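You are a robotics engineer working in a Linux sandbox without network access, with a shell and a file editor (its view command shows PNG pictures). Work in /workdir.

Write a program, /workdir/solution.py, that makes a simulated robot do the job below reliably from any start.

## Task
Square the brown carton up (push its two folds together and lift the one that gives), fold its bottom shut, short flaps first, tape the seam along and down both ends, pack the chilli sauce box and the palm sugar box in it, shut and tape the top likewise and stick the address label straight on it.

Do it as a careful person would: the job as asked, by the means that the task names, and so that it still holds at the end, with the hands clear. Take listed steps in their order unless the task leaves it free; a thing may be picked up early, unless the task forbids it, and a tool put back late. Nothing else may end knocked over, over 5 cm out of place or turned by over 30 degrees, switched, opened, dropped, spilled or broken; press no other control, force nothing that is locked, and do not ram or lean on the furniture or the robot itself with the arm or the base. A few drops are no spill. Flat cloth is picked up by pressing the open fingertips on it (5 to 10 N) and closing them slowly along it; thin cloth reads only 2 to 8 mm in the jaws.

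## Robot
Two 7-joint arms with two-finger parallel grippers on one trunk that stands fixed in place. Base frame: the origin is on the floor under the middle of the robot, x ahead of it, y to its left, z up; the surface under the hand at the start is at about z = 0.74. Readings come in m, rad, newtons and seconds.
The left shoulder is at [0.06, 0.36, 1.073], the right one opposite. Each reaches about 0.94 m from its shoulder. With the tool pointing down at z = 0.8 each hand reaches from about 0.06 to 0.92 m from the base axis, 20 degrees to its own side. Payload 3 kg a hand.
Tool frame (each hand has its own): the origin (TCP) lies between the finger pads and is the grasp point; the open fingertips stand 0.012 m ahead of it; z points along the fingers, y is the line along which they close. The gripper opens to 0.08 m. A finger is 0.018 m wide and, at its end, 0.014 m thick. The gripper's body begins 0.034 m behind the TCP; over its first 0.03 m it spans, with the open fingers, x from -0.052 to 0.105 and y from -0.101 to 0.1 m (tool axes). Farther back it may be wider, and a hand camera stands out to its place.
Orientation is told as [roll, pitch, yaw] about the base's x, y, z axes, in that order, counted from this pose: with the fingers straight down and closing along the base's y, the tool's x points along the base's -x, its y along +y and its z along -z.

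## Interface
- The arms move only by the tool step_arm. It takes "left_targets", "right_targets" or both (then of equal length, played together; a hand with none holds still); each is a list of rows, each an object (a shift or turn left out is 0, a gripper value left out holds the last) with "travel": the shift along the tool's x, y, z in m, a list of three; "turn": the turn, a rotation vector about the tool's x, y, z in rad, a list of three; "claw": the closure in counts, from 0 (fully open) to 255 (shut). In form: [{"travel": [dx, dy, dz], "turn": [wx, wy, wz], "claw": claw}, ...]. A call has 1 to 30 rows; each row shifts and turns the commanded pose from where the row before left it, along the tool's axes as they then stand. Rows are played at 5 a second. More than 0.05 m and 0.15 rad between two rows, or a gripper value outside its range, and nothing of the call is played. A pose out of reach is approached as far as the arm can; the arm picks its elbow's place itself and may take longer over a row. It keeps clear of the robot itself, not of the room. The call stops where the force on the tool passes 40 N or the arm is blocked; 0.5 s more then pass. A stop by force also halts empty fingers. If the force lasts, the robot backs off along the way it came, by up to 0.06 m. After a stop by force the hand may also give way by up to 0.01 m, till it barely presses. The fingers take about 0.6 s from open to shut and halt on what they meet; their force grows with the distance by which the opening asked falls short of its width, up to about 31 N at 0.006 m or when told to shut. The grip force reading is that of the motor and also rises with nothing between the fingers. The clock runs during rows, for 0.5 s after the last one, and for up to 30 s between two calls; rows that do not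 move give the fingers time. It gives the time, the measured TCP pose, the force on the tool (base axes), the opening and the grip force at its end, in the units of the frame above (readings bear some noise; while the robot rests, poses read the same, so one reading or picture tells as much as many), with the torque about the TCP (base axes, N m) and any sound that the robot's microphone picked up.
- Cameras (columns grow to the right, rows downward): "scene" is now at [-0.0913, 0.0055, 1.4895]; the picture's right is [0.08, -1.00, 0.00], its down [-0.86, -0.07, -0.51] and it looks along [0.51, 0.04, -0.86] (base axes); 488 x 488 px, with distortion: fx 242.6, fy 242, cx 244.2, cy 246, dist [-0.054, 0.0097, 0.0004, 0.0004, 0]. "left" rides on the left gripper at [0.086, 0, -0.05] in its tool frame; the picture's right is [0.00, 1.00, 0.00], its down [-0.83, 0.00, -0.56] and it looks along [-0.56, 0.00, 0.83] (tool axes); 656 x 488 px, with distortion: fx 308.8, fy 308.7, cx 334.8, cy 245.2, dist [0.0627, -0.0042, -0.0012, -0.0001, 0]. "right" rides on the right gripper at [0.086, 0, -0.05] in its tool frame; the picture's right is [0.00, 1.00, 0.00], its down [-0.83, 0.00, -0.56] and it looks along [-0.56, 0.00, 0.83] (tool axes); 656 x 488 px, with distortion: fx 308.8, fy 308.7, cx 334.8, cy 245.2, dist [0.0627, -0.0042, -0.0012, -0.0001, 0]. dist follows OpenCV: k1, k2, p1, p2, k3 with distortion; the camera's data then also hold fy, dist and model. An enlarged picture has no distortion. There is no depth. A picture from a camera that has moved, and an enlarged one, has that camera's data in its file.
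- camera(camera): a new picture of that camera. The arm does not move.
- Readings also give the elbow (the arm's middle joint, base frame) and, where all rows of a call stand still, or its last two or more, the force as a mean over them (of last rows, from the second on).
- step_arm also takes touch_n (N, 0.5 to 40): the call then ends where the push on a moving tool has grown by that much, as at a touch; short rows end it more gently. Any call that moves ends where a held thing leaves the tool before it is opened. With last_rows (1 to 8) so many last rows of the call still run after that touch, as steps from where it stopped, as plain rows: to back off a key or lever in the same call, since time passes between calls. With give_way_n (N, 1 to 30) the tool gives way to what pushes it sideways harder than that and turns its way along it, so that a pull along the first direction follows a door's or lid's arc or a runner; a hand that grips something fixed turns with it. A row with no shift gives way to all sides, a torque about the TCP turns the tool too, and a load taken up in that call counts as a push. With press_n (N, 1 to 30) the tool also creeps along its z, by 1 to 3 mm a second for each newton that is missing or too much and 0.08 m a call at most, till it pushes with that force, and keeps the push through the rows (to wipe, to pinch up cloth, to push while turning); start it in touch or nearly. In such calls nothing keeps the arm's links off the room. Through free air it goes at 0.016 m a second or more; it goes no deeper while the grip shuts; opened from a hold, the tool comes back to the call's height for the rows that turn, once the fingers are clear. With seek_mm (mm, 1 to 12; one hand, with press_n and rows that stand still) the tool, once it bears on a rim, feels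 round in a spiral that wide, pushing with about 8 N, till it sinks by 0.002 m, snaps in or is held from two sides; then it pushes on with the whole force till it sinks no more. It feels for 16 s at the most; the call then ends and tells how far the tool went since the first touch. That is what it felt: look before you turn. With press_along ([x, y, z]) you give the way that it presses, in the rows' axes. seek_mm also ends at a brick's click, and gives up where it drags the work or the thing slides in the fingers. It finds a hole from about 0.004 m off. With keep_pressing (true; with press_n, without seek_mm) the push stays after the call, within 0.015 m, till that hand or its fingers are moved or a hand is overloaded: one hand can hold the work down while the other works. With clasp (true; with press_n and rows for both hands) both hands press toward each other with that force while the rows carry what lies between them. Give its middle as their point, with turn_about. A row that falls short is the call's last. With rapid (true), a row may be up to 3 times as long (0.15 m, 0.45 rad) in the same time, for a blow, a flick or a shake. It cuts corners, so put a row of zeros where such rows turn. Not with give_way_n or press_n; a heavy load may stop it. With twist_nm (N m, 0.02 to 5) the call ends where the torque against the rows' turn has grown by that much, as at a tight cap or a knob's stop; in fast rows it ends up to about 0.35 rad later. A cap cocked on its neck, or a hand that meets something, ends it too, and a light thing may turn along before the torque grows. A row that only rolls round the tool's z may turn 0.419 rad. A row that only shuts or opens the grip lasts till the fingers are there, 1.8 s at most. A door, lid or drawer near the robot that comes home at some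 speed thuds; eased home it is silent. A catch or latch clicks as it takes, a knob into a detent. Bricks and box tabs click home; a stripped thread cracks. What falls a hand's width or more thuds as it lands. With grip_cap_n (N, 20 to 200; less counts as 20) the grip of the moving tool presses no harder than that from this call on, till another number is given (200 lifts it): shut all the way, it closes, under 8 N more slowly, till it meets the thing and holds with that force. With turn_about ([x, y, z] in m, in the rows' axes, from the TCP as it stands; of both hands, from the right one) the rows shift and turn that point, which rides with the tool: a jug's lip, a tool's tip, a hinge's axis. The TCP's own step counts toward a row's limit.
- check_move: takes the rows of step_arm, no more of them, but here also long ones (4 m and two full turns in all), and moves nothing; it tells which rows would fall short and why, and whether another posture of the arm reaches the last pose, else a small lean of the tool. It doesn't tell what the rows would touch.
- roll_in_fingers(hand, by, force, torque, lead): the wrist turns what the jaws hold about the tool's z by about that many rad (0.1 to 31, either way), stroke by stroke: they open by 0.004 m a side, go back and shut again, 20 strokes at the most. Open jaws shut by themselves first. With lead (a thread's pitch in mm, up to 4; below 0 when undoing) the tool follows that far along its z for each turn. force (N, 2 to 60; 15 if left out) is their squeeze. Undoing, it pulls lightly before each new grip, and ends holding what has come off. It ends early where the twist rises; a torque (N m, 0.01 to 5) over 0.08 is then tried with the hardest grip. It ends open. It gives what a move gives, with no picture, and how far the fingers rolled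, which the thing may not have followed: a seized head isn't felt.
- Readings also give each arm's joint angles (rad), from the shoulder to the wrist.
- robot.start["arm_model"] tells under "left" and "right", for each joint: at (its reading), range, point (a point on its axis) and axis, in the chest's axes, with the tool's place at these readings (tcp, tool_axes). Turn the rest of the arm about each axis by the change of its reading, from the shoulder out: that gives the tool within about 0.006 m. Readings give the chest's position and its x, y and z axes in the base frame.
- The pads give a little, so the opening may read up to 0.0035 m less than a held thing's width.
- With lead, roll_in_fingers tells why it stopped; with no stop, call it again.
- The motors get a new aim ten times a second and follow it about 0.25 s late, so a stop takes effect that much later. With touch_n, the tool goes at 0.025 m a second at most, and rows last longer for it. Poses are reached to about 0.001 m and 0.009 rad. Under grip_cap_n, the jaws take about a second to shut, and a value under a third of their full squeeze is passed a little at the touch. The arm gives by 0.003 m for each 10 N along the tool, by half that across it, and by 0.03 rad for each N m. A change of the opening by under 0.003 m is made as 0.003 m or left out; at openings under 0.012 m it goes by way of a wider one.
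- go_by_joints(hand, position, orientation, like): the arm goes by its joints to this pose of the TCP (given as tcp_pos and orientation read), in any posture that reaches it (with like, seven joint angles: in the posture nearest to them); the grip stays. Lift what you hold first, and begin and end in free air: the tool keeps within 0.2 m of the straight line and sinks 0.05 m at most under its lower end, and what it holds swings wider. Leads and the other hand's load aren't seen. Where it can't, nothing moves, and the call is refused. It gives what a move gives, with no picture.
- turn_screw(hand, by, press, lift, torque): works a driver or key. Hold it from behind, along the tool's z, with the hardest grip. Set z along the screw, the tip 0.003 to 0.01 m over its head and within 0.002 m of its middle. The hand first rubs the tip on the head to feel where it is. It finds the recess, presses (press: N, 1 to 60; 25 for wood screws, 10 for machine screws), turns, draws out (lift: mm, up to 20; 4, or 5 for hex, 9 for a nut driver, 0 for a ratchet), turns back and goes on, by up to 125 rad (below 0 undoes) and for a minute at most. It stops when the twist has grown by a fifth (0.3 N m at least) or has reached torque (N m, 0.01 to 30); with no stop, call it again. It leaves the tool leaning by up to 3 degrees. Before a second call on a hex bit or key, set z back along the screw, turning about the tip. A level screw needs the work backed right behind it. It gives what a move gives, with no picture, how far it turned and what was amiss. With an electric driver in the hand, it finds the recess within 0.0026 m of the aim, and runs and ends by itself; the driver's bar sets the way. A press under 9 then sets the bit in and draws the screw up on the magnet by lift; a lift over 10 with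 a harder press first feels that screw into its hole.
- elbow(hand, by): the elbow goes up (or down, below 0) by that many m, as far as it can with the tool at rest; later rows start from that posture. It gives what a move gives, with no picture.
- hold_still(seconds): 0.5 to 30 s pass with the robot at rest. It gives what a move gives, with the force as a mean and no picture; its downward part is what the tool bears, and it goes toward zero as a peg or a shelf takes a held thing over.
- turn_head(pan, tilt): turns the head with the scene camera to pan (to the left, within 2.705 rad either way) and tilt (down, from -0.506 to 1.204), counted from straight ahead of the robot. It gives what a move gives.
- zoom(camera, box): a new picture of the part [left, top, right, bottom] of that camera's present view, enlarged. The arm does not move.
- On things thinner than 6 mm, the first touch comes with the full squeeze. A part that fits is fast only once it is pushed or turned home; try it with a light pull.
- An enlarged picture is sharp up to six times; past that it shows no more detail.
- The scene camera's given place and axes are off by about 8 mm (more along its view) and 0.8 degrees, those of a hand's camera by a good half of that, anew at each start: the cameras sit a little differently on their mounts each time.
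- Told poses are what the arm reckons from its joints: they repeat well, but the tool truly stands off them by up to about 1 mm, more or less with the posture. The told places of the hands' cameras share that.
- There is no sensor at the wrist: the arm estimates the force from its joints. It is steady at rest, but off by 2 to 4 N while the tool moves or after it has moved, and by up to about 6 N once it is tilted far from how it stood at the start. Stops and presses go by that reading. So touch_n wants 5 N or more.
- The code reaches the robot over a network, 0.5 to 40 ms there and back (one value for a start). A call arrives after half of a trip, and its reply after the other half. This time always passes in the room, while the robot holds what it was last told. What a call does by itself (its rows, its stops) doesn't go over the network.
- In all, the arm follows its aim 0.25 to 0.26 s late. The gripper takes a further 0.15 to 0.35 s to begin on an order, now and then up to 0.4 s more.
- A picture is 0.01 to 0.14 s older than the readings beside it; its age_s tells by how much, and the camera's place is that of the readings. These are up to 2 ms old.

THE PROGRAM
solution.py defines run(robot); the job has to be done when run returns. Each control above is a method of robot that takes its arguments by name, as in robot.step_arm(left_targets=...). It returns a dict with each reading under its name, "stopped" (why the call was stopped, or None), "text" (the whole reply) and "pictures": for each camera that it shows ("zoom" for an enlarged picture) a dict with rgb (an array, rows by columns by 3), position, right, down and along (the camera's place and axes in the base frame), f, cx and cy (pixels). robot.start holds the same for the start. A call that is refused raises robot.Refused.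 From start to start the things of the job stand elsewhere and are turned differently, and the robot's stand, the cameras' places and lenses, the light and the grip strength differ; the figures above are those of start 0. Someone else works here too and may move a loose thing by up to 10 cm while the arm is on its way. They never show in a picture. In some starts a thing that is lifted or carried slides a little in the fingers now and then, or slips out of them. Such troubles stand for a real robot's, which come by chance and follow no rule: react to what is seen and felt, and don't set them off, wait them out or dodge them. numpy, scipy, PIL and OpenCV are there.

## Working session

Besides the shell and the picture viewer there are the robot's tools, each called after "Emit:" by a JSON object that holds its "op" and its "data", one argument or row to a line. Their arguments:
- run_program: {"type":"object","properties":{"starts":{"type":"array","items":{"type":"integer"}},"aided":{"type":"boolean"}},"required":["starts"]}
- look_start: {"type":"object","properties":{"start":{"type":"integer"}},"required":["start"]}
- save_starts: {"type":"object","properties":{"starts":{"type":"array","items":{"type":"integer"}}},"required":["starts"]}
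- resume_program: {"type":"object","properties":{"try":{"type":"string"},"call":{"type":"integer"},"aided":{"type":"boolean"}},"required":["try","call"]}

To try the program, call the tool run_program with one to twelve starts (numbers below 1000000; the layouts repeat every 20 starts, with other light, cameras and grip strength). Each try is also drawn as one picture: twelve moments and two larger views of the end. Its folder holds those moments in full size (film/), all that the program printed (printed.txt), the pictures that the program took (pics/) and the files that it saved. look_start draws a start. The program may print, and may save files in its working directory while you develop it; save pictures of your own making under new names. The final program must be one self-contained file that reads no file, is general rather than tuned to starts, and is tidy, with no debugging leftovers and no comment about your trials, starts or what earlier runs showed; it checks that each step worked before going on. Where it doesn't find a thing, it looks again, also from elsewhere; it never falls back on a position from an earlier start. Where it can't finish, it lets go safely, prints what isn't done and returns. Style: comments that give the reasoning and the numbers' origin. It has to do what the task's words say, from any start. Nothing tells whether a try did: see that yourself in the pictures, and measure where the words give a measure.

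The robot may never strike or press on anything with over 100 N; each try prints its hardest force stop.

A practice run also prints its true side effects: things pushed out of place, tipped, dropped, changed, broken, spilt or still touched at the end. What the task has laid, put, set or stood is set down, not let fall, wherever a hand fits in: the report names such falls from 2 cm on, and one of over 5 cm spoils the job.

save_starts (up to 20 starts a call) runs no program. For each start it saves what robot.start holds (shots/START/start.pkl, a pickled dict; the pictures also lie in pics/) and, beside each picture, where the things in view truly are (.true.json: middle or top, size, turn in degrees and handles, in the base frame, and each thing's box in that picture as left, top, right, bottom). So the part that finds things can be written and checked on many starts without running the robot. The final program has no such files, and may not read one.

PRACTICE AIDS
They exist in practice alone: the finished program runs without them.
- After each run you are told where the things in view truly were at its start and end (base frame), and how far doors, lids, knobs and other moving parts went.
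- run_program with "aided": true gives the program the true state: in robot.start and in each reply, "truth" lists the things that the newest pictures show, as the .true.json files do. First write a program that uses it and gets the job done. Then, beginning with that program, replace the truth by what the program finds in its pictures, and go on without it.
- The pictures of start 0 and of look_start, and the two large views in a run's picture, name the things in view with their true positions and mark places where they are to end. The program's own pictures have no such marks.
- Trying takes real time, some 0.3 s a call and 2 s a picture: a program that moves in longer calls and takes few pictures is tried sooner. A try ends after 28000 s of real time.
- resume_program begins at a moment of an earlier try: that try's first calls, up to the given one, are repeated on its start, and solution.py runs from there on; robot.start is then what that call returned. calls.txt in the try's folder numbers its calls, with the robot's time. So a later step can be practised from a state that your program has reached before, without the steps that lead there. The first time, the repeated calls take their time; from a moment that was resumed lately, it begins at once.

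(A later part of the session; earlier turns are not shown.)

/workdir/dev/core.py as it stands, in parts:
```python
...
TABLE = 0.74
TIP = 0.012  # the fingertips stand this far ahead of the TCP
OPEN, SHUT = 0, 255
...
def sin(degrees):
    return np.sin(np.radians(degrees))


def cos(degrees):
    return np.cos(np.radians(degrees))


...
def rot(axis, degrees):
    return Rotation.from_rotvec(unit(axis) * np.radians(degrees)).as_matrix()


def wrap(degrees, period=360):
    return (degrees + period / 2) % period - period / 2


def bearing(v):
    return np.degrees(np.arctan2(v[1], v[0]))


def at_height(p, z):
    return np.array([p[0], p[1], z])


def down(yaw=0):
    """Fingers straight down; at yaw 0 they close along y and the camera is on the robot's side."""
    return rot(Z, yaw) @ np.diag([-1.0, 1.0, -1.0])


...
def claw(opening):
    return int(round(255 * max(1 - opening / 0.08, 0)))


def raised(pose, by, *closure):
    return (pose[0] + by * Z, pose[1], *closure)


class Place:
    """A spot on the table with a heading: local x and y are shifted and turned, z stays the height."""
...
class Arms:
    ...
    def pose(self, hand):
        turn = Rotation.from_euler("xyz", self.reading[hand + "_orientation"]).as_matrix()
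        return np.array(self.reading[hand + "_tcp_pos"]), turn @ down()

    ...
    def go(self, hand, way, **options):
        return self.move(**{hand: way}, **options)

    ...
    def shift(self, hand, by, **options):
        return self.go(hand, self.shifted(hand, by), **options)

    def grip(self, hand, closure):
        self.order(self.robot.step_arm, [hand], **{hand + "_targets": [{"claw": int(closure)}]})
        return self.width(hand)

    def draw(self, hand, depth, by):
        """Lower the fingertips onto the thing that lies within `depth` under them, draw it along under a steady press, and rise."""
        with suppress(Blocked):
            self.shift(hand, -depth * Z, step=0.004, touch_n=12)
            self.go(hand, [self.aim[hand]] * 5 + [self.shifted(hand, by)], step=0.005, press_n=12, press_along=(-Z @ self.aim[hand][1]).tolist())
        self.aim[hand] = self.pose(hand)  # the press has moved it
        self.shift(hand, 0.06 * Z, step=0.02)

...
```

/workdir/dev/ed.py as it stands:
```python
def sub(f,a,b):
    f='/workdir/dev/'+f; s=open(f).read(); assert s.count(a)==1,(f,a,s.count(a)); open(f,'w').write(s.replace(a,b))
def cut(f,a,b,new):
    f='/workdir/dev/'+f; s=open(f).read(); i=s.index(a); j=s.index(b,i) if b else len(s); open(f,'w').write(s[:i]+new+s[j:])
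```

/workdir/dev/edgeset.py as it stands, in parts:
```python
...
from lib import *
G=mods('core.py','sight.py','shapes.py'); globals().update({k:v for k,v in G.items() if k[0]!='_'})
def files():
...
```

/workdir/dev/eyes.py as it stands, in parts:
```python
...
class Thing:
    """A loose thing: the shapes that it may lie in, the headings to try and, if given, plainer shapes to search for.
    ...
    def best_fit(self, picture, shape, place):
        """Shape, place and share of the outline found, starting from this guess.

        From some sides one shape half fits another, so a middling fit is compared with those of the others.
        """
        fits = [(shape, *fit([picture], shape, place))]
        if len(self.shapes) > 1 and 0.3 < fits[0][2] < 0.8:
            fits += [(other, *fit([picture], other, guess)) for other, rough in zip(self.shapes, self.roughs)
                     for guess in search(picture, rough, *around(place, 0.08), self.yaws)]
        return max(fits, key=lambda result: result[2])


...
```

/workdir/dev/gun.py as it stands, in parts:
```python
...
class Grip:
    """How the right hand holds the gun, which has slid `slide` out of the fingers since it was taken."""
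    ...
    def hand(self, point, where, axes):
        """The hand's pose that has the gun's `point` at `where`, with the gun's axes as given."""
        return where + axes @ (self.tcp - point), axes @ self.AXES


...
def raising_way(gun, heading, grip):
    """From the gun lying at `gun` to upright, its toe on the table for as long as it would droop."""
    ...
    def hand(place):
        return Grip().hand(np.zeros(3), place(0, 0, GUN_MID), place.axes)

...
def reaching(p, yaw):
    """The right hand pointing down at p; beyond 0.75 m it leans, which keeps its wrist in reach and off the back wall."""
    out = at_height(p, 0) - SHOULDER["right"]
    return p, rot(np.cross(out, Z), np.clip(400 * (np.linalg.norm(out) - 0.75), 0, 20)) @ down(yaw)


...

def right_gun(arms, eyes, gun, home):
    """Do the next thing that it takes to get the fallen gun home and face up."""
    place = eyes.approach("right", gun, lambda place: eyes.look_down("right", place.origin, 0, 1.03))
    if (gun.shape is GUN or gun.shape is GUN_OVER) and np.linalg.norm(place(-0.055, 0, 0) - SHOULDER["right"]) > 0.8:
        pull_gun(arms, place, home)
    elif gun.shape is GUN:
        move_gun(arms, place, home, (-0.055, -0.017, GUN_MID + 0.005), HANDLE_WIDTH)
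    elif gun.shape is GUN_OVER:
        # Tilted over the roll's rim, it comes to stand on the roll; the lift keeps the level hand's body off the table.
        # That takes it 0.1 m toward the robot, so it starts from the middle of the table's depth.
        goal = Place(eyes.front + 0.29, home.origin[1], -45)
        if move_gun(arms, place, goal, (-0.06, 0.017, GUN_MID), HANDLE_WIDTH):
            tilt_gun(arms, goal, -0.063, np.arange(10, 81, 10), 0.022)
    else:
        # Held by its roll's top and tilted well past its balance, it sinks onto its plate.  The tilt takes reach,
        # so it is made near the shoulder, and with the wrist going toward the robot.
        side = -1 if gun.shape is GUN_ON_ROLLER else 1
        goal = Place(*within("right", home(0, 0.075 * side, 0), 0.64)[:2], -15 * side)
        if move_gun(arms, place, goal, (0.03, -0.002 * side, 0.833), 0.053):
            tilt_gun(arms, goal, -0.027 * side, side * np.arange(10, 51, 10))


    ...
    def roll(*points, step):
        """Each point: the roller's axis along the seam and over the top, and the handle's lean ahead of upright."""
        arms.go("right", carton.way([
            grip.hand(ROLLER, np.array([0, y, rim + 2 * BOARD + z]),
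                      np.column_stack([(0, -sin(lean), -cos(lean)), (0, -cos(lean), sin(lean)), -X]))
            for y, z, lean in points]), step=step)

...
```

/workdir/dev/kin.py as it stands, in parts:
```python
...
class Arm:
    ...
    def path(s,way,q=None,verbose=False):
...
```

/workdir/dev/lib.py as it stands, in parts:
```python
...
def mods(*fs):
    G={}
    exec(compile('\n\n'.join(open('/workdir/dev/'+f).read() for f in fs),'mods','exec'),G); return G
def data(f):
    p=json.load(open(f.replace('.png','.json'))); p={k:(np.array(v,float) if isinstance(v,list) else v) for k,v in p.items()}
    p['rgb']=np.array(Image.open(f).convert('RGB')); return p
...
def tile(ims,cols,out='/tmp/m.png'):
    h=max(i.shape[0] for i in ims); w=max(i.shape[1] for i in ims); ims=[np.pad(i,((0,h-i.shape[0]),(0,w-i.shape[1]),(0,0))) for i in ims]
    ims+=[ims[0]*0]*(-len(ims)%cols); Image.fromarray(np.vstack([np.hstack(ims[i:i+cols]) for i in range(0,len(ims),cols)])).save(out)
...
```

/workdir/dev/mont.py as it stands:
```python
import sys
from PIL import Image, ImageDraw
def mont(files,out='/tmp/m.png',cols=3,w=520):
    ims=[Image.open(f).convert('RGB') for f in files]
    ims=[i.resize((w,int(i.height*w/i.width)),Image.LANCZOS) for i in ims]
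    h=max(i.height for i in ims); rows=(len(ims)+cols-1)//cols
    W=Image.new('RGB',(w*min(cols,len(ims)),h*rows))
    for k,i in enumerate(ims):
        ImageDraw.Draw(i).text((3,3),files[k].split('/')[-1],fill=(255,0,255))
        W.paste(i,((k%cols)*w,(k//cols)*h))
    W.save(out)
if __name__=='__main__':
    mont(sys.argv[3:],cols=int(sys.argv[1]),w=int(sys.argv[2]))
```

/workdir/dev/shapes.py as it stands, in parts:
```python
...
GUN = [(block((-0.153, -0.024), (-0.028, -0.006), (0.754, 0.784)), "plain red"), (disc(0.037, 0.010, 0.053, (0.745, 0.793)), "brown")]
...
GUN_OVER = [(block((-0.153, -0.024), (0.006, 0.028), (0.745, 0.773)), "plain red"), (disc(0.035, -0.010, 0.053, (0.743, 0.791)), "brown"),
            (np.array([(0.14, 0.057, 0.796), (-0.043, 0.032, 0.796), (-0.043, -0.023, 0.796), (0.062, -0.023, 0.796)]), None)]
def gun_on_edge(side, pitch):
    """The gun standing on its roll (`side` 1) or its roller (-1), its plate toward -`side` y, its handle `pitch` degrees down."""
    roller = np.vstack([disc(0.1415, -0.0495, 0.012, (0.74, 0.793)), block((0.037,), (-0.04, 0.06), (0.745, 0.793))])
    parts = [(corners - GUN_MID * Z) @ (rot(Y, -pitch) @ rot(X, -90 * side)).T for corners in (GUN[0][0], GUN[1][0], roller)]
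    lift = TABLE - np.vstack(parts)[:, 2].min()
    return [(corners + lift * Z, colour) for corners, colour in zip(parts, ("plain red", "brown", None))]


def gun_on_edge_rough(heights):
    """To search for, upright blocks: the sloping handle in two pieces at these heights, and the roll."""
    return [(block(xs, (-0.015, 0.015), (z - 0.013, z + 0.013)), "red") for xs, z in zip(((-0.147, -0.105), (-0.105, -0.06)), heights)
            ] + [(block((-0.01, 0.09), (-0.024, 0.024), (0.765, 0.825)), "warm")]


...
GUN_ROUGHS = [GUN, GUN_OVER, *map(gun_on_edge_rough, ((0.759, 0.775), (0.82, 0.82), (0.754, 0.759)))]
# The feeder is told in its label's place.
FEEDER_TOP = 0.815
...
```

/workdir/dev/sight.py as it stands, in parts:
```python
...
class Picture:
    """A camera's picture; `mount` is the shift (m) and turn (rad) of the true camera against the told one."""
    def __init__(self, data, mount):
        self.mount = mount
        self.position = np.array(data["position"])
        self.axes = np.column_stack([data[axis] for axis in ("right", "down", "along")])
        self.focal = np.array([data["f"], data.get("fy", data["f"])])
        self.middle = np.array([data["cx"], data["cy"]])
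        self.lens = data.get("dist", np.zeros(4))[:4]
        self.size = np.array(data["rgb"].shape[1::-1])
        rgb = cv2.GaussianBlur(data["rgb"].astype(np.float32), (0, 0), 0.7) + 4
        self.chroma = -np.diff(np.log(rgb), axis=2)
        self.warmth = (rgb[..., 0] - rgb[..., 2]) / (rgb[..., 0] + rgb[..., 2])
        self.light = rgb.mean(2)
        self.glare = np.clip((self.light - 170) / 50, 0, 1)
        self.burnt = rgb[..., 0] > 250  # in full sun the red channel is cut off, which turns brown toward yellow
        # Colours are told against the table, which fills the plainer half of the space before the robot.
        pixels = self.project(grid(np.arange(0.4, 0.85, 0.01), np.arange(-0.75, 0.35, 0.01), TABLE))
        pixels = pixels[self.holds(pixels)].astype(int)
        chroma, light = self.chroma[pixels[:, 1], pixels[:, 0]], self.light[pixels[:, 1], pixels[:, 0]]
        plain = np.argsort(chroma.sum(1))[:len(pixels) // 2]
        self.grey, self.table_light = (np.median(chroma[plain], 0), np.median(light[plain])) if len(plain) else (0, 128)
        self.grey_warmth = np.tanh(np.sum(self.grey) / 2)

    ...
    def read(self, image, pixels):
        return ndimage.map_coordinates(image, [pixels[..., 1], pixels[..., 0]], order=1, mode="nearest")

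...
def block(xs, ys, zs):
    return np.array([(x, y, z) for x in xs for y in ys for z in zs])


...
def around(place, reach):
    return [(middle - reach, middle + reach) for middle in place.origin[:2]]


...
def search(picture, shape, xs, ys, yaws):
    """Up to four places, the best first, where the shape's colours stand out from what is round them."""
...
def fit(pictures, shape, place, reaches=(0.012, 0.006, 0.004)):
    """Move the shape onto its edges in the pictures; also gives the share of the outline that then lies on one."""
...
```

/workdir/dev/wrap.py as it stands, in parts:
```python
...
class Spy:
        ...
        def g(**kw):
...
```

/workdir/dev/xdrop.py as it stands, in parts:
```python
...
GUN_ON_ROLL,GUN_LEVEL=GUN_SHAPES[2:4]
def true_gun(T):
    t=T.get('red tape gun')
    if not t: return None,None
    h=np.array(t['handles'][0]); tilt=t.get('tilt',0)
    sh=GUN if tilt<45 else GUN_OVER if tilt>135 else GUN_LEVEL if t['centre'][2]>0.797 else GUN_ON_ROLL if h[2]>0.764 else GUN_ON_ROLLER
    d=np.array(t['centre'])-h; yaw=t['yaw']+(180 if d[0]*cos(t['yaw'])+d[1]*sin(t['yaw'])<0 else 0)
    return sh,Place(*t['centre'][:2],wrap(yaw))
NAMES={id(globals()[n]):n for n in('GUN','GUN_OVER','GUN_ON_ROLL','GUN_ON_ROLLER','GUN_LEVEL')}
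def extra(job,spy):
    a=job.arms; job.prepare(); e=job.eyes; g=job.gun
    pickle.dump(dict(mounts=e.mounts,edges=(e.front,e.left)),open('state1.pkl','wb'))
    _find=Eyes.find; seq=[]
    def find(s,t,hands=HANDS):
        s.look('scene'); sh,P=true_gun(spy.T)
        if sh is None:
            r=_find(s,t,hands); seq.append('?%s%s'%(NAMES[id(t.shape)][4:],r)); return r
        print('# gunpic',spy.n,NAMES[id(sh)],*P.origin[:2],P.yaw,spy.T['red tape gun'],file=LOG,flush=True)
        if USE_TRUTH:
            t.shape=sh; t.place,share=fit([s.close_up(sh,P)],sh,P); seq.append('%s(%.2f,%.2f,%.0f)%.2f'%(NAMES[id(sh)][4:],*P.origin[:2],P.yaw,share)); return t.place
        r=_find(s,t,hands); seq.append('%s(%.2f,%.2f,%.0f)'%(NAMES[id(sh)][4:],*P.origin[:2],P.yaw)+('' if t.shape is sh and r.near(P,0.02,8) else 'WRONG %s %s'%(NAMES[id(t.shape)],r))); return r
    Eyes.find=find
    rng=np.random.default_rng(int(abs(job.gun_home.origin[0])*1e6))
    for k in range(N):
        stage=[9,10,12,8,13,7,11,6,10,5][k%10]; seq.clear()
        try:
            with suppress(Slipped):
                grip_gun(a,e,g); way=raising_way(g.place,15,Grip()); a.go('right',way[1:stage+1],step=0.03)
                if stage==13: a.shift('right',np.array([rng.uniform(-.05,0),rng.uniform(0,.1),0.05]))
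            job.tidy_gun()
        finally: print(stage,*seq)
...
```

View /tmp/m.png

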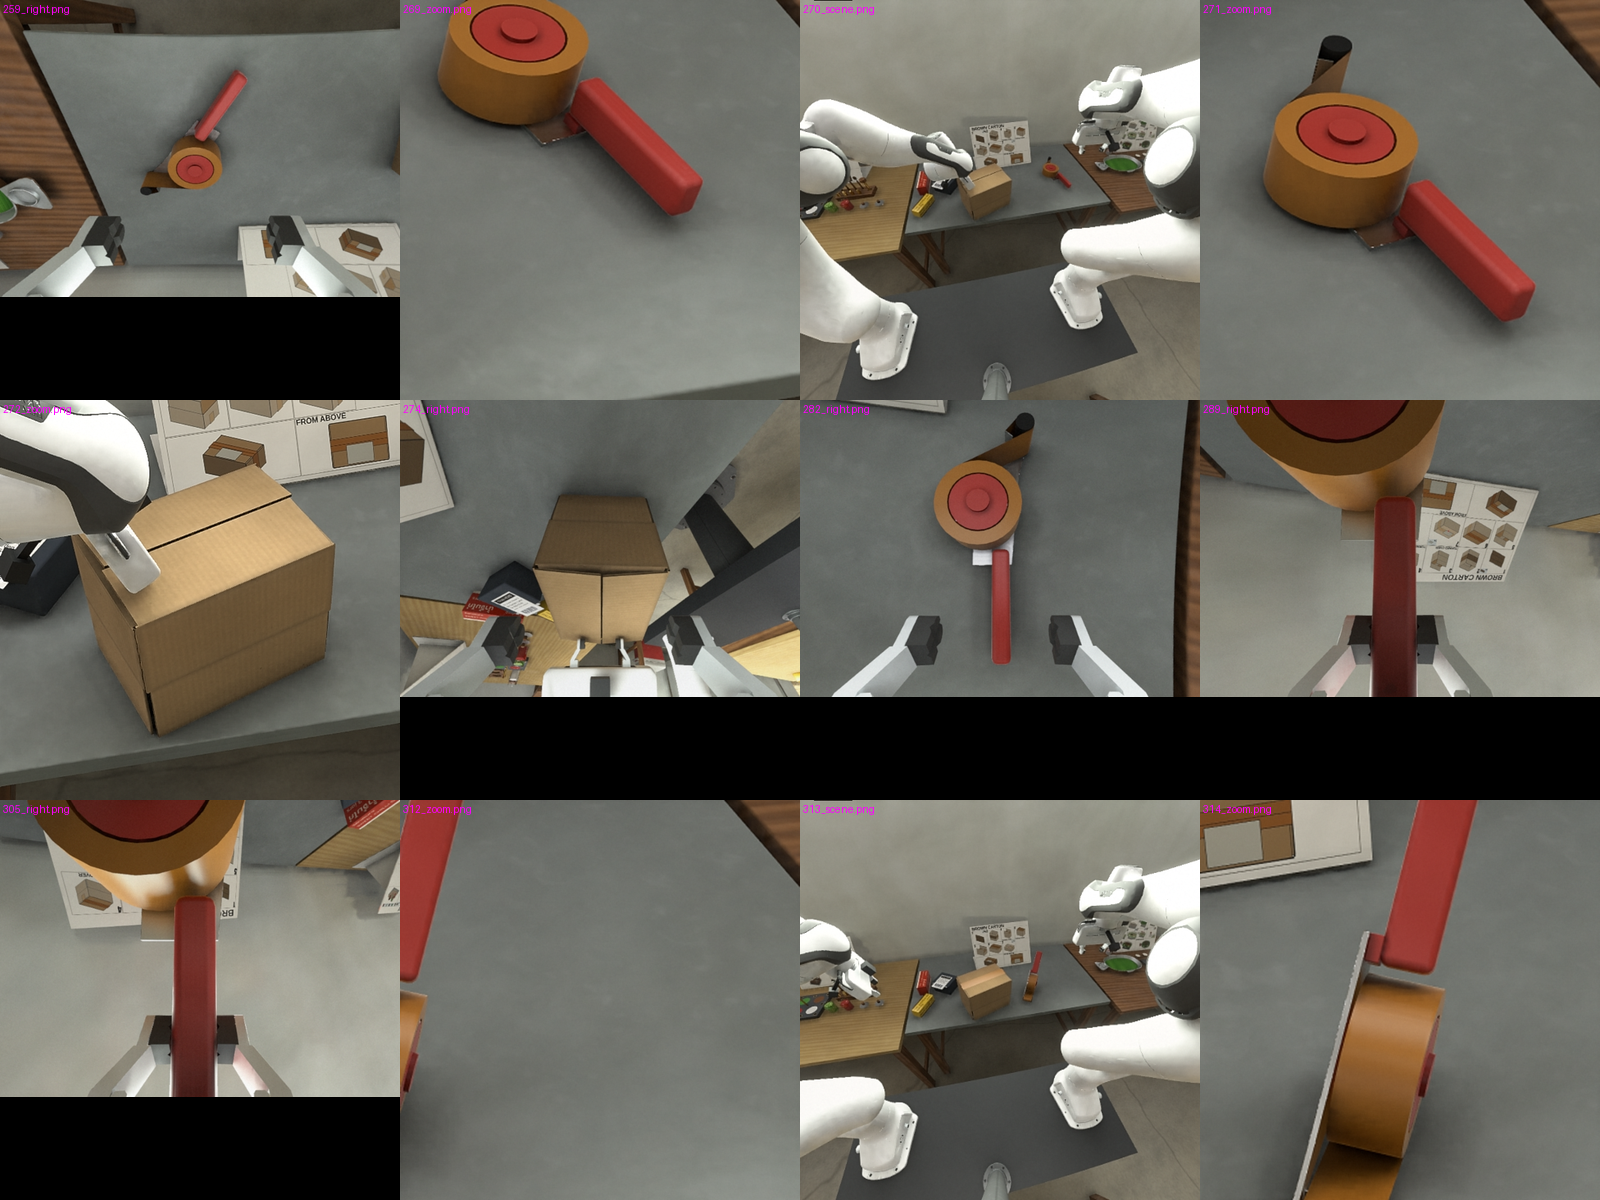

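```bash
cd /workdir/dev && cp shapes.py old/shapes_c.py && cp gun.py old/gun_c.py && python3 - <<'E'
from ed import *
cut('shapes.py','def gun_on_edge_rough(heights):','# The feeder is told','''def gun_on_edge_rough(shape):
    """To search for, upright blocks: the sloping handle in two pieces, and the roll."""
    (handle, _), (roll, _), _ = shape
    end, run = handle[:4].mean(0), handle[4] - handle[0]
    return [(end + share * run + block((-run[0] / 6, run[0] / 6), (-0.015, 0.015), (-0.013, 0.013)), "red") for share in (0.2, 0.55)
            ] + [(roll.mean(0) + block((-0.05, 0.05), (-0.024, 0.024), (-0.03, 0.03)), "warm")]


# On its roll, the gun may come to rest at any pitch from its handle on the table to its nose on the table.
GUN_ON_ROLLER, GUN_RAISED, GUN_ON_NOSE = gun_on_edge(-1, 6.5), gun_on_edge(1, -25), gun_on_edge(1, -50)
GUN_SHAPES = [GUN, GUN_OVER, gun_on_edge(1, 21), gun_on_edge(1, 0), GUN_ON_ROLLER, GUN_ON_NOSE, GUN_RAISED]
GUN_ROUGHS = [GUN, GUN_OVER, *map(gun_on_edge_rough, GUN_SHAPES[2:])]
''')
E
cat > /tmp/a.py <<'E'
import sys; sys.path.insert(0,'/workdir/dev')
from lib import *
G=mods('core.py','sight.py','shapes.py','plan.py','eyes.py'); globals().update({k:v for k,v in G.items() if k[0]!='_'})
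np.set_printoptions(precision=3,suppress=True)
for r in GUN_ROUGHS[2:]: print([(c.min(0)[[0,2]],c.max(0)[[0,2]]) for c,_ in r])
d='/workdir/runs/132_start1106/pics/'; ims=[]
pic=Picture(data(d+'313_scene.png'),np.zeros(6)); t=time.time()
for i,r in enumerate(GUN_ROUGHS):
    print(i,[(g.origin[:2],g.yaw) for g in search(pic,r,(0.46,1.03),(-0.9,-0.08),range(-180,180,6))[:2]])
print(time.time()-t)
gun=Thing('gun',GUN_SHAPES,range(-180,180,6),GUN_ROUGHS)
for f in ('314_zoom','318_zoom','320_right','325_right'):
    D=data(d+f+'.png'); p=Picture(D,np.zeros(6))
    o=[]
    for sh,r in zip(GUN_SHAPES,GUN_ROUGHS):
        fs=[fit([p],sh,g) for g in search(p,r,(0.58,0.78),(-0.49,-0.29),range(-180,180,6))]
        o.append(max(fs,key=lambda r:r[1]) if fs else (None,0))
    print(f,np.array([s for _,s in o]),o[5][0] and (o[5][0].origin,o[5][0].yaw))
    ims.append(draw(G,D,p,GUN_ON_NOSE,o[5][0] or Place(0.682,-0.388,149)))
tile(ims,2)
E
python3 /tmp/a.py | sed 's/array//g'
```

```text
[(([-0.145,  0.747]), ([-0.105,  0.773])), (([-0.103,  0.763]), ([-0.063,  0.789])), (([-0.012,  0.763]), ([0.088, 0.823]))]
[(([-0.149,  0.807]), ([-0.106,  0.833])), (([-0.104,  0.807]), ([-0.061,  0.833])), (([-0.013,  0.763]), ([0.087, 0.823]))]
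[(([-0.146,  0.741]), ([-0.103,  0.767])), (([-0.101,  0.746]), ([-0.058,  0.772])), (([-0.014,  0.769]), ([0.086, 0.829]))]
[(([-0.083,  0.924]), ([-0.055,  0.95 ])), (([-0.054,  0.889]), ([-0.026,  0.915])), (([-0.034,  0.764]), ([0.066, 0.824]))]
[(([-0.128,  0.874]), ([-0.089,  0.9  ])), (([-0.087,  0.855]), ([-0.048,  0.881])), (([-0.021,  0.763]), ([0.079, 0.823]))]
0 [(([ 0.716, -0.408]), 144), (([ 0.9 , -0.18]), 42)]
1 [(([ 0.716, -0.4  ]), 168), (([ 0.888, -0.164]), 42)]
2 [(([ 0.892, -0.492]), 150), (([ 0.704, -0.388]), 156)]
3 [(([ 0.844, -0.464]), -30), (([ 0.656, -0.368]), 156)]
4 [(([ 0.728, -0.4  ]), 156), (([ 0.892, -0.492]), 150)]
5 [(([ 0.596, -0.336]), 150), (([ 0.668, -0.372]), -24)]
6 [(([ 0.616, -0.344]), 150), (([ 0.748, -0.412]), -24)]
2.486722469329834
314_zoom [0.17  0.184 0.447 0.552 0.578 0.736 0.608] (([ 0.611, -0.348,  0.   ]), np.float64(149.25613544008874))
318_zoom [0.184 0.223 0.403 0.532 0.493 0.7   0.599] (([ 0.613, -0.349,  0.   ]), np.float64(149.10683486928187))
320_right [0.19  0.318 0.385 0.294 0.421 0.803 0.423] (([ 0.687, -0.394,  0.   ]), np.float64(148.83099128442788))
325_right [0.214 0.308 0.375 0.281 0.397 0.803 0.44 ] (([ 0.686, -0.394,  0.   ]), np.float64(148.78176329001505))
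```

View /tmp/m.png

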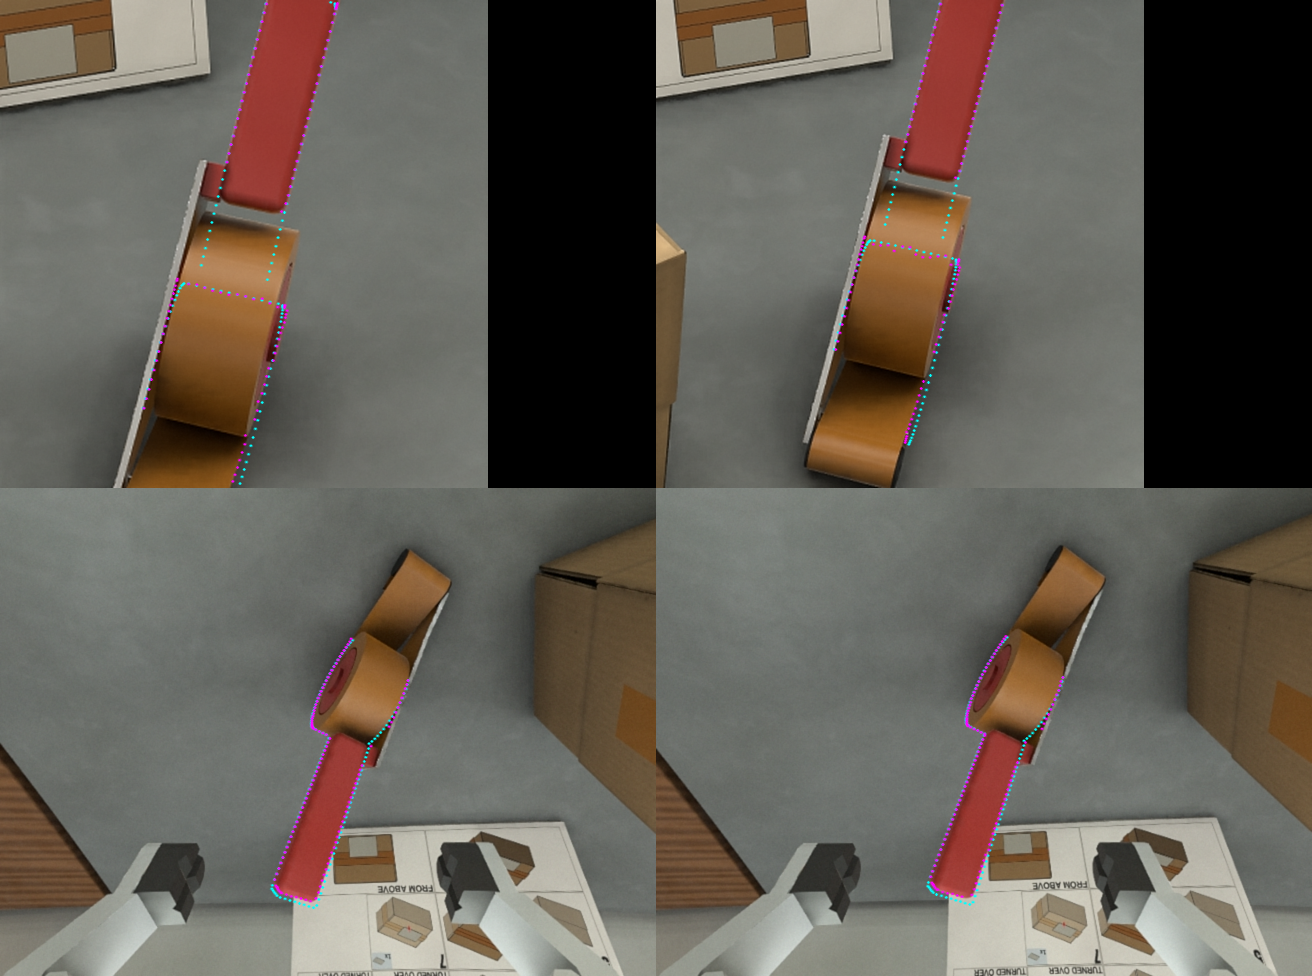

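```bash
cd /workdir/dev && python3 - <<'E'
from ed import *
sub('sight.py','''        self.lens = data.get("dist", np.zeros(4))[:4]
''','''        self.enlarged = "dist" not in data
        self.lens = data.get("dist", np.zeros(4))[:4]
''')
sub('eyes.py','''        From some sides one shape half fits another, so a middling fit is compared with those of the others.
        """
        fits = [(shape, *fit([picture], shape, place))]
        if len(self.shapes) > 1 and 0.3 < fits[0][2] < 0.8:
            fits += [(other, *fit([picture], other, guess)) for other, rough in zip(self.shapes, self.roughs)
                     for guess in search(picture, rough, *around(place, 0.08), self.yaws)]''','''        From some sides one shape half fits another, so a middling fit is compared with those of the others.  A hand's
        picture holds all of the thing even where the guess is far out, so it is also searched after a poor fit.
        """
        fits = [(shape, *fit([picture], shape, place))]
        if len(self.shapes) > 1 and 0.3 * picture.enlarged <= fits[0][2] < 0.8:
            fits += [(other, *fit([picture], other, guess)) for other, rough in zip(self.shapes, self.roughs)
                     for guess in search(picture, rough, *around(place, 0.08 if picture.enlarged else 0.13), self.yaws)]''')
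sub('gun.py','''def right_gun(arms, eyes, gun, home):''','''def lower_handle(arms, shape, place):
    """Push the standing gun's raised handle down with the shut fingertips, following it as the gun rolls back on its roll."""
    (handle, _), (roll, _), _ = shape
    start, yaw = bearing((handle[4] - handle[0])[::2]), wrap(place.yaw, 180)
    tips = [roll.mean(0) - 0.053 * np.radians(pitch - start) * X + rot(Y, -pitch) @ (-0.142, 0, 0.038) for pitch in np.linspace(start, 12, 6)]
    way = [reaching(place(tip + TIP * Z), yaw) for tip in tips]
    arms.go("right", [(arms.aim["right"][0], down(yaw), SHUT), (at_height(way[0][0], 1.02), way[0][1]), raised(way[0], 0.04)])
    arms.go("right", way, step=0.006, touch_n=12)
    arms.shift("right", 0.12 * Z, step=0.02)


def right_gun(arms, eyes, gun, home):''')
sub('gun.py','''    else:
        # Held by its roll's top''','''    elif gun.shape is GUN_ON_NOSE or gun.shape is GUN_RAISED:
        lower_handle(arms, gun.shape, place)
    else:
        # Held by its roll's top''')
s=open('xdrop.py').read()
s=s.replace("GUN_OVER if tilt>135 else GUN_LEVEL","GUN_OVER if tilt>135 else GUN_ON_NOSE if t['centre'][2]>0.823 else GUN_RAISED if t['centre'][2]>0.811 else GUN_LEVEL").replace("'GUN_LEVEL')}","'GUN_LEVEL','GUN_RAISED','GUN_ON_NOSE')}")
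open('xdrop.py','w').write(s)
s=s.replace("""way=raising_way(g.place,15,Grip()); a.go('right',way[1:stage+1],step=0.03)
                if stage==13: a.shift('right',np.array([rng.uniform(-.05,0),rng.uniform(0,.1),0.05]))""",
"""way=raising_way(g.place,15,Grip()); a.go('right',way[1:],step=0.03)
                lean,hd=[(-40,15),(-40,50),(-55,-10),(-42,35)][k%4]; C=Place(job.gun_home.origin[0]-0.02,job.gun_home.origin[1]+0.1,hd)
                axes=C.axes@np.column_stack([(0, -sin(lean), -cos(lean)), (0, -cos(lean), sin(lean)), -X]); pose=Grip().hand(np.array([0.037,0.01,0]),C(0,0,TABLE+0.054),axes)
                a.go('right',raised(pose,0.04),step=0.03); a.go('right',pose,step=0.004,touch_n=10); a.grip('right',claw(0.06)); a.shift('right',-0.07*pose[1][:,2],step=0.01)""").replace("N=10","N=4").replace("suppress(Slipped)","suppress(Slipped,Blocked)")
open('xnose.py','w').write(s)
E
./all.sh wrap.py xnose.py
```

```text
1889 /workdir/solution.py
```

Emit:
{"op": "run_program", "data": {
  "starts": [1106,1119],
  "aided": true
}}

```text
start 1106: the program ran to its end; ended at 539 s after 325 calls; force stops 0; side effects: none; picture: runs/133_start1106/film.png
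truly, at the start (base frame, m): brown carton middle [0.711, -0.214, 0.742], turned -113.0 degrees; chilli sauce box middle [0.718, -0.005, 0.775], turned -163.0 degrees; brown carton inside top [0.67, -0.197, 0.828], turned -113.0 degrees; palm sugar box middle [0.581, 0.215, 0.765], turned 112.0 degrees; address label middle [0.756, 0.176, 0.815], turned -122.0 degrees; brown carton back bottom flap middle [0.558, -0.333, 0.752], turned to 0.0 degrees (shut 90.0, open 0.0); label feeder middle [0.778, 0.162, 0.777], turned -122.0 degrees; brown carton back wall middle [0.644, -0.37, 0.752], turned to 178.0 degrees (shut 90.0, open 0.0); brown carton front bottom flap middle [0.625, -0.177, 0.742], turned to 0.0 degrees (shut 90.0, open 0.0); brown carton left bottom flap middle [0.642, -0.146, 0.749], turned to 0.0 degrees (shut 90.0, open 0.0); brown carton back top flap middle [0.73, -0.407, 0.752], turned to 0.0 degrees (shut 90.0, open 0.0); brown carton left wall middle [0.725, -0.182, 0.749], turned to 2.0 degrees (shut 90.0, open 0.0); brown carton front top flap middle [0.797, -0.251, 0.742], turned to 0.0 degrees (shut 90.0, open 0.0); brown carton left top flap middle [0.808, -0.218, 0.749], turned to 0.0 degrees (shut 90.0, open 0.0)
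truly, at the end (base frame, m): brown carton middle [0.606, -0.091, 0.742], turned -72.0 degrees; chilli sauce box middle [0.819, 0.307, 0.775], turned -180.0 degrees; brown carton inside top [0.563, -0.105, 0.828], turned -72.0 degrees; palm sugar box middle [0.613, 0.289, 0.765], turned 150.0 degrees; address label middle [0.756, 0.176, 0.815], turned -122.0 degrees
truly, parts that move: brown carton back bottom flap turns from 90 (shut) to 0 (open) degrees: 0 at the start, 0 to 0 on the way, 0 at the end; brown carton back wall turns from 90 (shut) to 0 (open) degrees: 178 at the start, 178 to 178 on the way, 178 at the end; brown carton front bottom flap turns from 90 (shut) to 0 (open) degrees: 0 at the start, 0 to 0 on the way, 0 at the end; brown carton left bottom flap turns from 90 (shut) to 0 (open) degrees: 0 at the start, 0 to 0.3 on the way, 0.3 at the end; brown carton back top flap turns from 90 (shut) to 0 (open) degrees: 0 at the start, 0 to 0 on the way, 0 at the end; brown carton left wall turns from 90 (shut) to 0 (open) degrees: 2 at the start, 2 to 2 on the way, 2 at the end; brown carton front top flap turns from 90 (shut) to 0 (open) degrees: 0 at the start, 0 to 0 on the way, 0 at the end; brown carton left top flap turns from 90 (shut) to 0 (open) degrees: 0 at the start, 0 to 0 on the way, 0 at the end
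SPY 55 make_room park_box:1452 stopped in row 4 (left hand): the held thing left the tool; the commanded pose is now the measured one []
9 ?ON_ROLL(0.7737, -0.5900, 106.0 deg) (0.66,-0.57,-32) ?(0.7627, -0.5763, 10.3 deg)
10 ON_NOSE(0.75,-0.48,141)WRONG GUN_ON_ROLLER (0.8089, -0.5087, 150.5 deg) ?ON_ROLL(0.8285, -0.5443, 141.1 deg) (0.66,-0.58,-33) ?(0.7638, -0.5736, 10.7 deg)
12 ON_ROLL(0.70,-0.59,73) (0.66,-0.57,-33) ?(0.7649, -0.5736, 10.3 deg)
8 ?ON_ROLL(0.8176, -0.5745, 128.5 deg) (0.66,-0.57,-32) ?(0.7625, -0.5757, 10.3 deg)
done t=537 calls 325 real 916

start 1119: the program ran to its end; ended at 158 s after 111 calls; force stops 0; side effects: none; picture: runs/133_start1119/film.png
truly, at the start (base frame, m): brown carton middle [0.515, -0.264, 0.742], turned -78.0 degrees; chilli sauce box middle [0.398, -0.048, 0.775], turned -36.0 degrees; brown carton inside top [0.471, -0.273, 0.828], turned -78.0 degrees; palm sugar box middle [0.468, 0.145, 0.765], turned -18.0 degrees; address label middle [0.556, 0.016, 0.815], turned -86.0 degrees; label feeder middle [0.582, 0.018, 0.777], turned -86.0 degrees; brown carton back bottom flap middle [0.457, -0.449, 0.752], turned to 0.0 degrees (shut 90.0, open 0.0); brown carton front bottom flap middle [0.423, -0.283, 0.742], turned to 0.0 degrees (shut 90.0, open 0.0); brown carton back wall middle [0.549, -0.43, 0.752], turned to 178.0 degrees (shut 90.0, open 0.0); brown carton left bottom flap middle [0.42, -0.248, 0.749], turned to 0.0 degrees (shut 90.0, open 0.0); brown carton left wall middle [0.508, -0.229, 0.749], turned to 2.0 degrees (shut 90.0, open 0.0); brown carton back top flap middle [0.641, -0.411, 0.752], turned to 0.0 degrees (shut 90.0, open 0.0); red tape gun middle [0.522,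 -0.624, 0.769], turned 13.0 degrees; brown carton left top flap middle [0.596, -0.211, 0.749], turned to 0.0 degrees (shut 90.0, open 0.0); brown carton front top flap middle [0.607, -0.245, 0.742], turned to 0.0 degrees (shut 90.0, open 0.0)
truly, at the end (base frame, m): brown carton middle [0.453, -0.239, 0.742], turned -70.0 degrees; chilli sauce box middle [0.611, 0.173, 0.775], turned -30.0 degrees; brown carton inside top [0.411, -0.255, 0.828], turned -70.0 degrees; palm sugar box middle [0.468, 0.145, 0.765], turned -18.0 degrees; address label middle [0.556, 0.016, 0.815], turned -86.0 degrees; red tape gun middle [0.522, -0.624, 0.769], turned 13.0 degrees; brown carton back bottom flap middle [0.423, -0.431, 0.752], turned to 0.0 degrees (shut 90.0, open 0.0); brown carton back wall middle [0.511, -0.399, 0.752], turned to 178.0 degrees (shut 90.0, open 0.0); jar lid middle [0.565, 0.47, 0.755], turned -90.0 degrees; brown carton back top flap middle [0.599, -0.367, 0.752], turned to 0.0 degrees (shut 90.0, open 0.0)
truly, parts that move: brown carton back bottom flap turns from 90 (shut) to 0 (open) degrees: 0 at the start, 0 to 0 on the way, 0 at the end; brown carton front bottom flap turns from 90 (shut) to 0 (open) degrees: 0 at the start, 0 to 0.1 on the way, 0.1 at the end; brown carton back wall turns from 90 (shut) to 0 (open) degrees: 178 at the start, 178 to 178 on the way, 178 at the end; brown carton left bottom flap turns from 90 (shut) to 0 (open) degrees: 0 at the start, 0 to 0.3 on the way, 0.3 at the end; brown carton left wall turns from 90 (shut) to 0 (open) degrees: 2 at the start, 2 to 2 on the way, 2 at the end; brown carton back top flap turns from 90 (shut) to 0 (open) degrees: 0 at the start, 0 to 0 on the way, 0 at the end; brown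 carton left top flap turns from 90 (shut) to 0 (open) degrees: 0 at the start, 0 to 0 on the way, 0 at the end; brown carton front top flap turns from 90 (shut) to 0 (open) degrees: 0 at the start, 0 to 0 on the way, 0 at the end
9 (0.52,-0.62,13) (0.52,-0.62,13)
TROUBLE call 108 the tape gun is not where the head sees it [('extra', 1881), ('grip_gun', 1207), ('w', 1814), ('approach', 791)]
```

```bash
cd /workdir/dev && awk '/^6[0-9] /{f=1} f' ../runs/133_start1119/trace.txt | cut -c1-210 | grep -v gunpic | head -64; rm -f /tmp/m.png; python3 mont.py 3 500 $(ls ../runs/133_start1119/pics/*right.png | tail -6)
```

```text
60 75 step park_box set_down:1444 l[0.611 0.172 0.798] F[ 0. -2. -4.] w0.0547 q[ 0.1  0.6  0.2  2.1 -0.2  0.5 -0. ] stopped in row 13 (left hand): the force on the tool changed by as much as was asked; the comm
61 76 step park_box set_down:1445 l[0.612 0.172 0.798] F[ 0. -2.  2.] w0.0711 q[ 0.1  0.6  0.2  2.1 -0.2  0.5 -0. ] 
62 79 step make_room withdraw:281 l[0.517 0.249 1.12 ] F[ 0. -0.  1.] w0.0711 q[ 0.  -0.3  0.2  2.2  0.1  1.2 -0.3] 
63 80 go_b make_room withdraw:284 l[0.42 0.33 1.11] F[ 1. -1. -1.] w0.0711 q[ 0.  -0.6  0.   2.6  0.   1.2  0.1] 
64 zoom find guesses:739 scene
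# find gun (0.5251, -0.6264, 11.4 deg) err 2.4 -3.0 -1.6 0.32
65 zoom find guesses:739 scene
# find label (0.5563, 0.0141, 4.1 deg) err 0.1 -2.0 0.1 1.00
66 zoom find guesses:739 scene
# find chilli (0.6107, 0.1703, -29.0 deg) err 1.1 -2.5 1.0 0.51
67 zoom find guesses:739 scene
# find palm (0.4683, 0.1427, -17.5 deg) err 1.0 -2.1 0.5 0.99
68 zoom find guesses:739 scene
# find carton (0.5324, -0.3480, 11.7 deg) err -0.5 -0.8 -0.3 0.94
# work (0.4510, -0.2400, 20.0 deg)
69 87 step make_room slide_flat:877 l[ 0.463 -0.254  0.918] F[ 2. -2. -3.] w0.0000 q[ 0.6  0.7  0.4  1.7 -0.7  0.6  0.8] r[ 0.55  -0.432  0.922] F[-0.  0.  0.] w0.0000 q[-0.   0.1 -0.2  2.3  0.4  0.9 -2.3] 
70 89 step make_room slide_flat:877 l[ 0.463 -0.253  0.774] F[ 2. -2.  1.] w0.0000 q[ 0.8  0.9  0.2  1.6 -0.8  0.4  1. ] r[ 0.55  -0.432  0.778] F[-2. -0.  2.] w0.0000 q[-0.1  0.5 -0.1  2.2  0.7  0.7 -2.5] 
71 90 step make_room slide_flat:877 l[ 0.463 -0.254  0.765] F[-3.  2.  9.] w0.0000 q[ 0.8  0.9  0.2  1.6 -0.8  0.4  1. ] r[ 0.55  -0.432  0.768] F[-2.  1. 11.] w0.0000 q[-0.1  0.5 -0.1  2.2  0.7  0.6 -2.5] 
72 92 step make_room slide_flat:878 l[ 0.399 -0.236  0.765] F[ 4. -1.  8.] w0.0000 q[ 0.9  0.8  0.2  1.8 -0.9  0.4  1.3] r[ 0.512 -0.399  0.768] F[2. 1. 9.] w0.0000 q[-0.1  0.4 -0.1  2.4  0.6  0.6 -2.6] 
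73 93 step make_room slide_flat:879 l[ 0.398 -0.236  0.918] F[ 0. -0.  2.] w0.0000 q[ 0.8  0.5  0.3  1.9 -0.7  0.6  1.1] r[ 0.509 -0.4    0.922] F[-0. -1.  1.] w0.0000 q[-0.   0.  -0.1  2.4  0.4  0.9 -2.4] 
74 96 step make_room withdraw:281 l[0.409 0.046 1.119] F[ 1. -3.  0.] w0.0000 q[ 0.6 -0.4  0.2  2.5 -0.   0.7  0.3] 
75 98 go_b make_room withdraw:284 l[0.42 0.33 1.11] F[ 2.  1. -0.] w0.0000 q[ 0.  -0.6  0.   2.6  0.   1.2  0.1] 
76 99 step make_room withdraw:281 r[ 0.48  -0.46   1.121] F[-0. -0.  2.] w0.0000 q[-0.1 -0.3 -0.2  2.2  0.2  1.4 -2.3] 
77 103 go_b make_room withdraw:284 r[ 0.45 -0.52  1.14] F[-1. -1.  1.] w0.0000 q[-0.3 -0.4 -0.   2.3 -0.   1.2 -0.4] 
78 zoom find guesses:739 scene
# find gun (0.5248, -0.6254, 11.8 deg) err 2.4 -2.0 -1.2 0.83
79 zoom find guesses:739 scene
# find label (0.5562, 0.0140, 4.1 deg) err 0.0 -2.0 0.1 1.00
80 zoom find guesses:739 scene
# find chilli (0.6107, 0.1703, -29.0 deg) err 1.1 -2.5 1.0 0.49
81 zoom find guesses:739 scene
# find palm (0.4684, 0.1426, -17.5 deg) err 1.1 -2.2 0.5 0.99
82 zoom find guesses:739 scene
83 camera guesses pictures:731 scene
84 zoom find guesses:745 scene
# find carton (0.4821, -0.3203, 20.3 deg) err -0.4 -1.4 0.3 0.96
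# work (0.4510, -0.2400, 20.0 deg)
85 108 go_b grip_gun approach:783 r[ 0.435 -0.661  1.024] F[-0. -1.  1.] w0.0000 q[ 1.1  0.5 -2.   2.5  1.4  1.1  1.1] 
86 109 step grip_gun approach:783 r[ 0.434 -0.663  0.915] F[-2. -2.  1.] w0.0597 q[ 0.7  0.3 -1.5  2.5  1.6  0.9  0.9] 
87 camera grip_gun approach:783 right
88 116 go_b grip_gun approach:783 r[ 0.422 -0.63   1.024] F[ 1. -1.  2.] w0.0597 q[ 0.3  0.2 -0.7  2.1 -0.4  1.6 -0.6] 
89 117 step grip_gun approach:783 r[ 0.422 -0.629  0.914] F[-0. -3.  1.] w0.0597 q[ 0.2  0.4 -0.7  2.1 -0.3  1.3 -0.6] 
90 camera grip_gun approach:783 right
91 122 step approach withdraw:281 r[ 0.435 -0.575  1.12 ] F[ 0. -1.  2.] w0.0597 q[ 0.3  0.  -0.6  1.9 -0.4  1.8 -0.5] 
92 124 go_b approach withdraw:284 r[ 0.45 -0.52  1.14] F[-2. -3.  0.] w0.0597 q[-0.3 -0.4 -0.1  2.3 -0.   1.2 -0.4] 
93 camera approach find:1868 scene
94 zoom find guesses:739 scene
95 camera guesses pictures:731 scene
96 zoom find guesses:745 scene
# find gun (0.5253, -0.6253, 11.7 deg) err 2.9 -2.0 -1.3 0.86
97 134 go_b grip_gun approach:783 r[ 0.435 -0.661  1.024] F[-1. -1.  1.] w0.0597 q[ 1.1  0.5 -2.   2.5  1.5  1.1  1.1] 
98 135 step grip_gun approach:783 r[ 0.436 -0.66   0.914] F[-1. -0.  1.] w0.0597 q[ 0.7  0.3 -1.5  2.5  1.6  0.9  0.9] 
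99 camera grip_gun approach:783 right
100 142 go_b grip_gun approach:783 r[ 0.423 -0.63   1.024] F[ 0. -1.  1.] w0.0597 q[ 0.2  0.2 -0.7  2.1 -0.4  1.6 -0.6] 
101 143 step grip_gun approach:783 r[ 0.424 -0.63   0.914] F[-0. -1.  3.] w0.0597 q[ 0.2  0.4 -0.7  2.1 -0.3  1.3 -0.6] 
102 camera grip_gun approach:783 right
103 148 step approach withdraw:281 r[ 0.437 -0.574  1.12 ] F[-0. -1.  2.] w0.0597 q[ 0.3  0.  -0.6  1.9 -0.4  1.8 -0.5] 
104 150 go_b approach withdraw:284 r[ 0.45 -0.52  1.14] F[-0. -2.  1.] w0.0597 q[-0.3 -0.4 -0.1  2.3 -0.   1.2 -0.4] 
105 camera approach find:1868 scene
106 zoom find guesses:739 scene
107 camera guesses pictures:731 scene
108 zoom find guesses:745 scene
# find gun (0.5253, -0.6253, 11.7 deg) err 2.9 -2.1 -1.3 0.87
109 zoom  :0 scene
```

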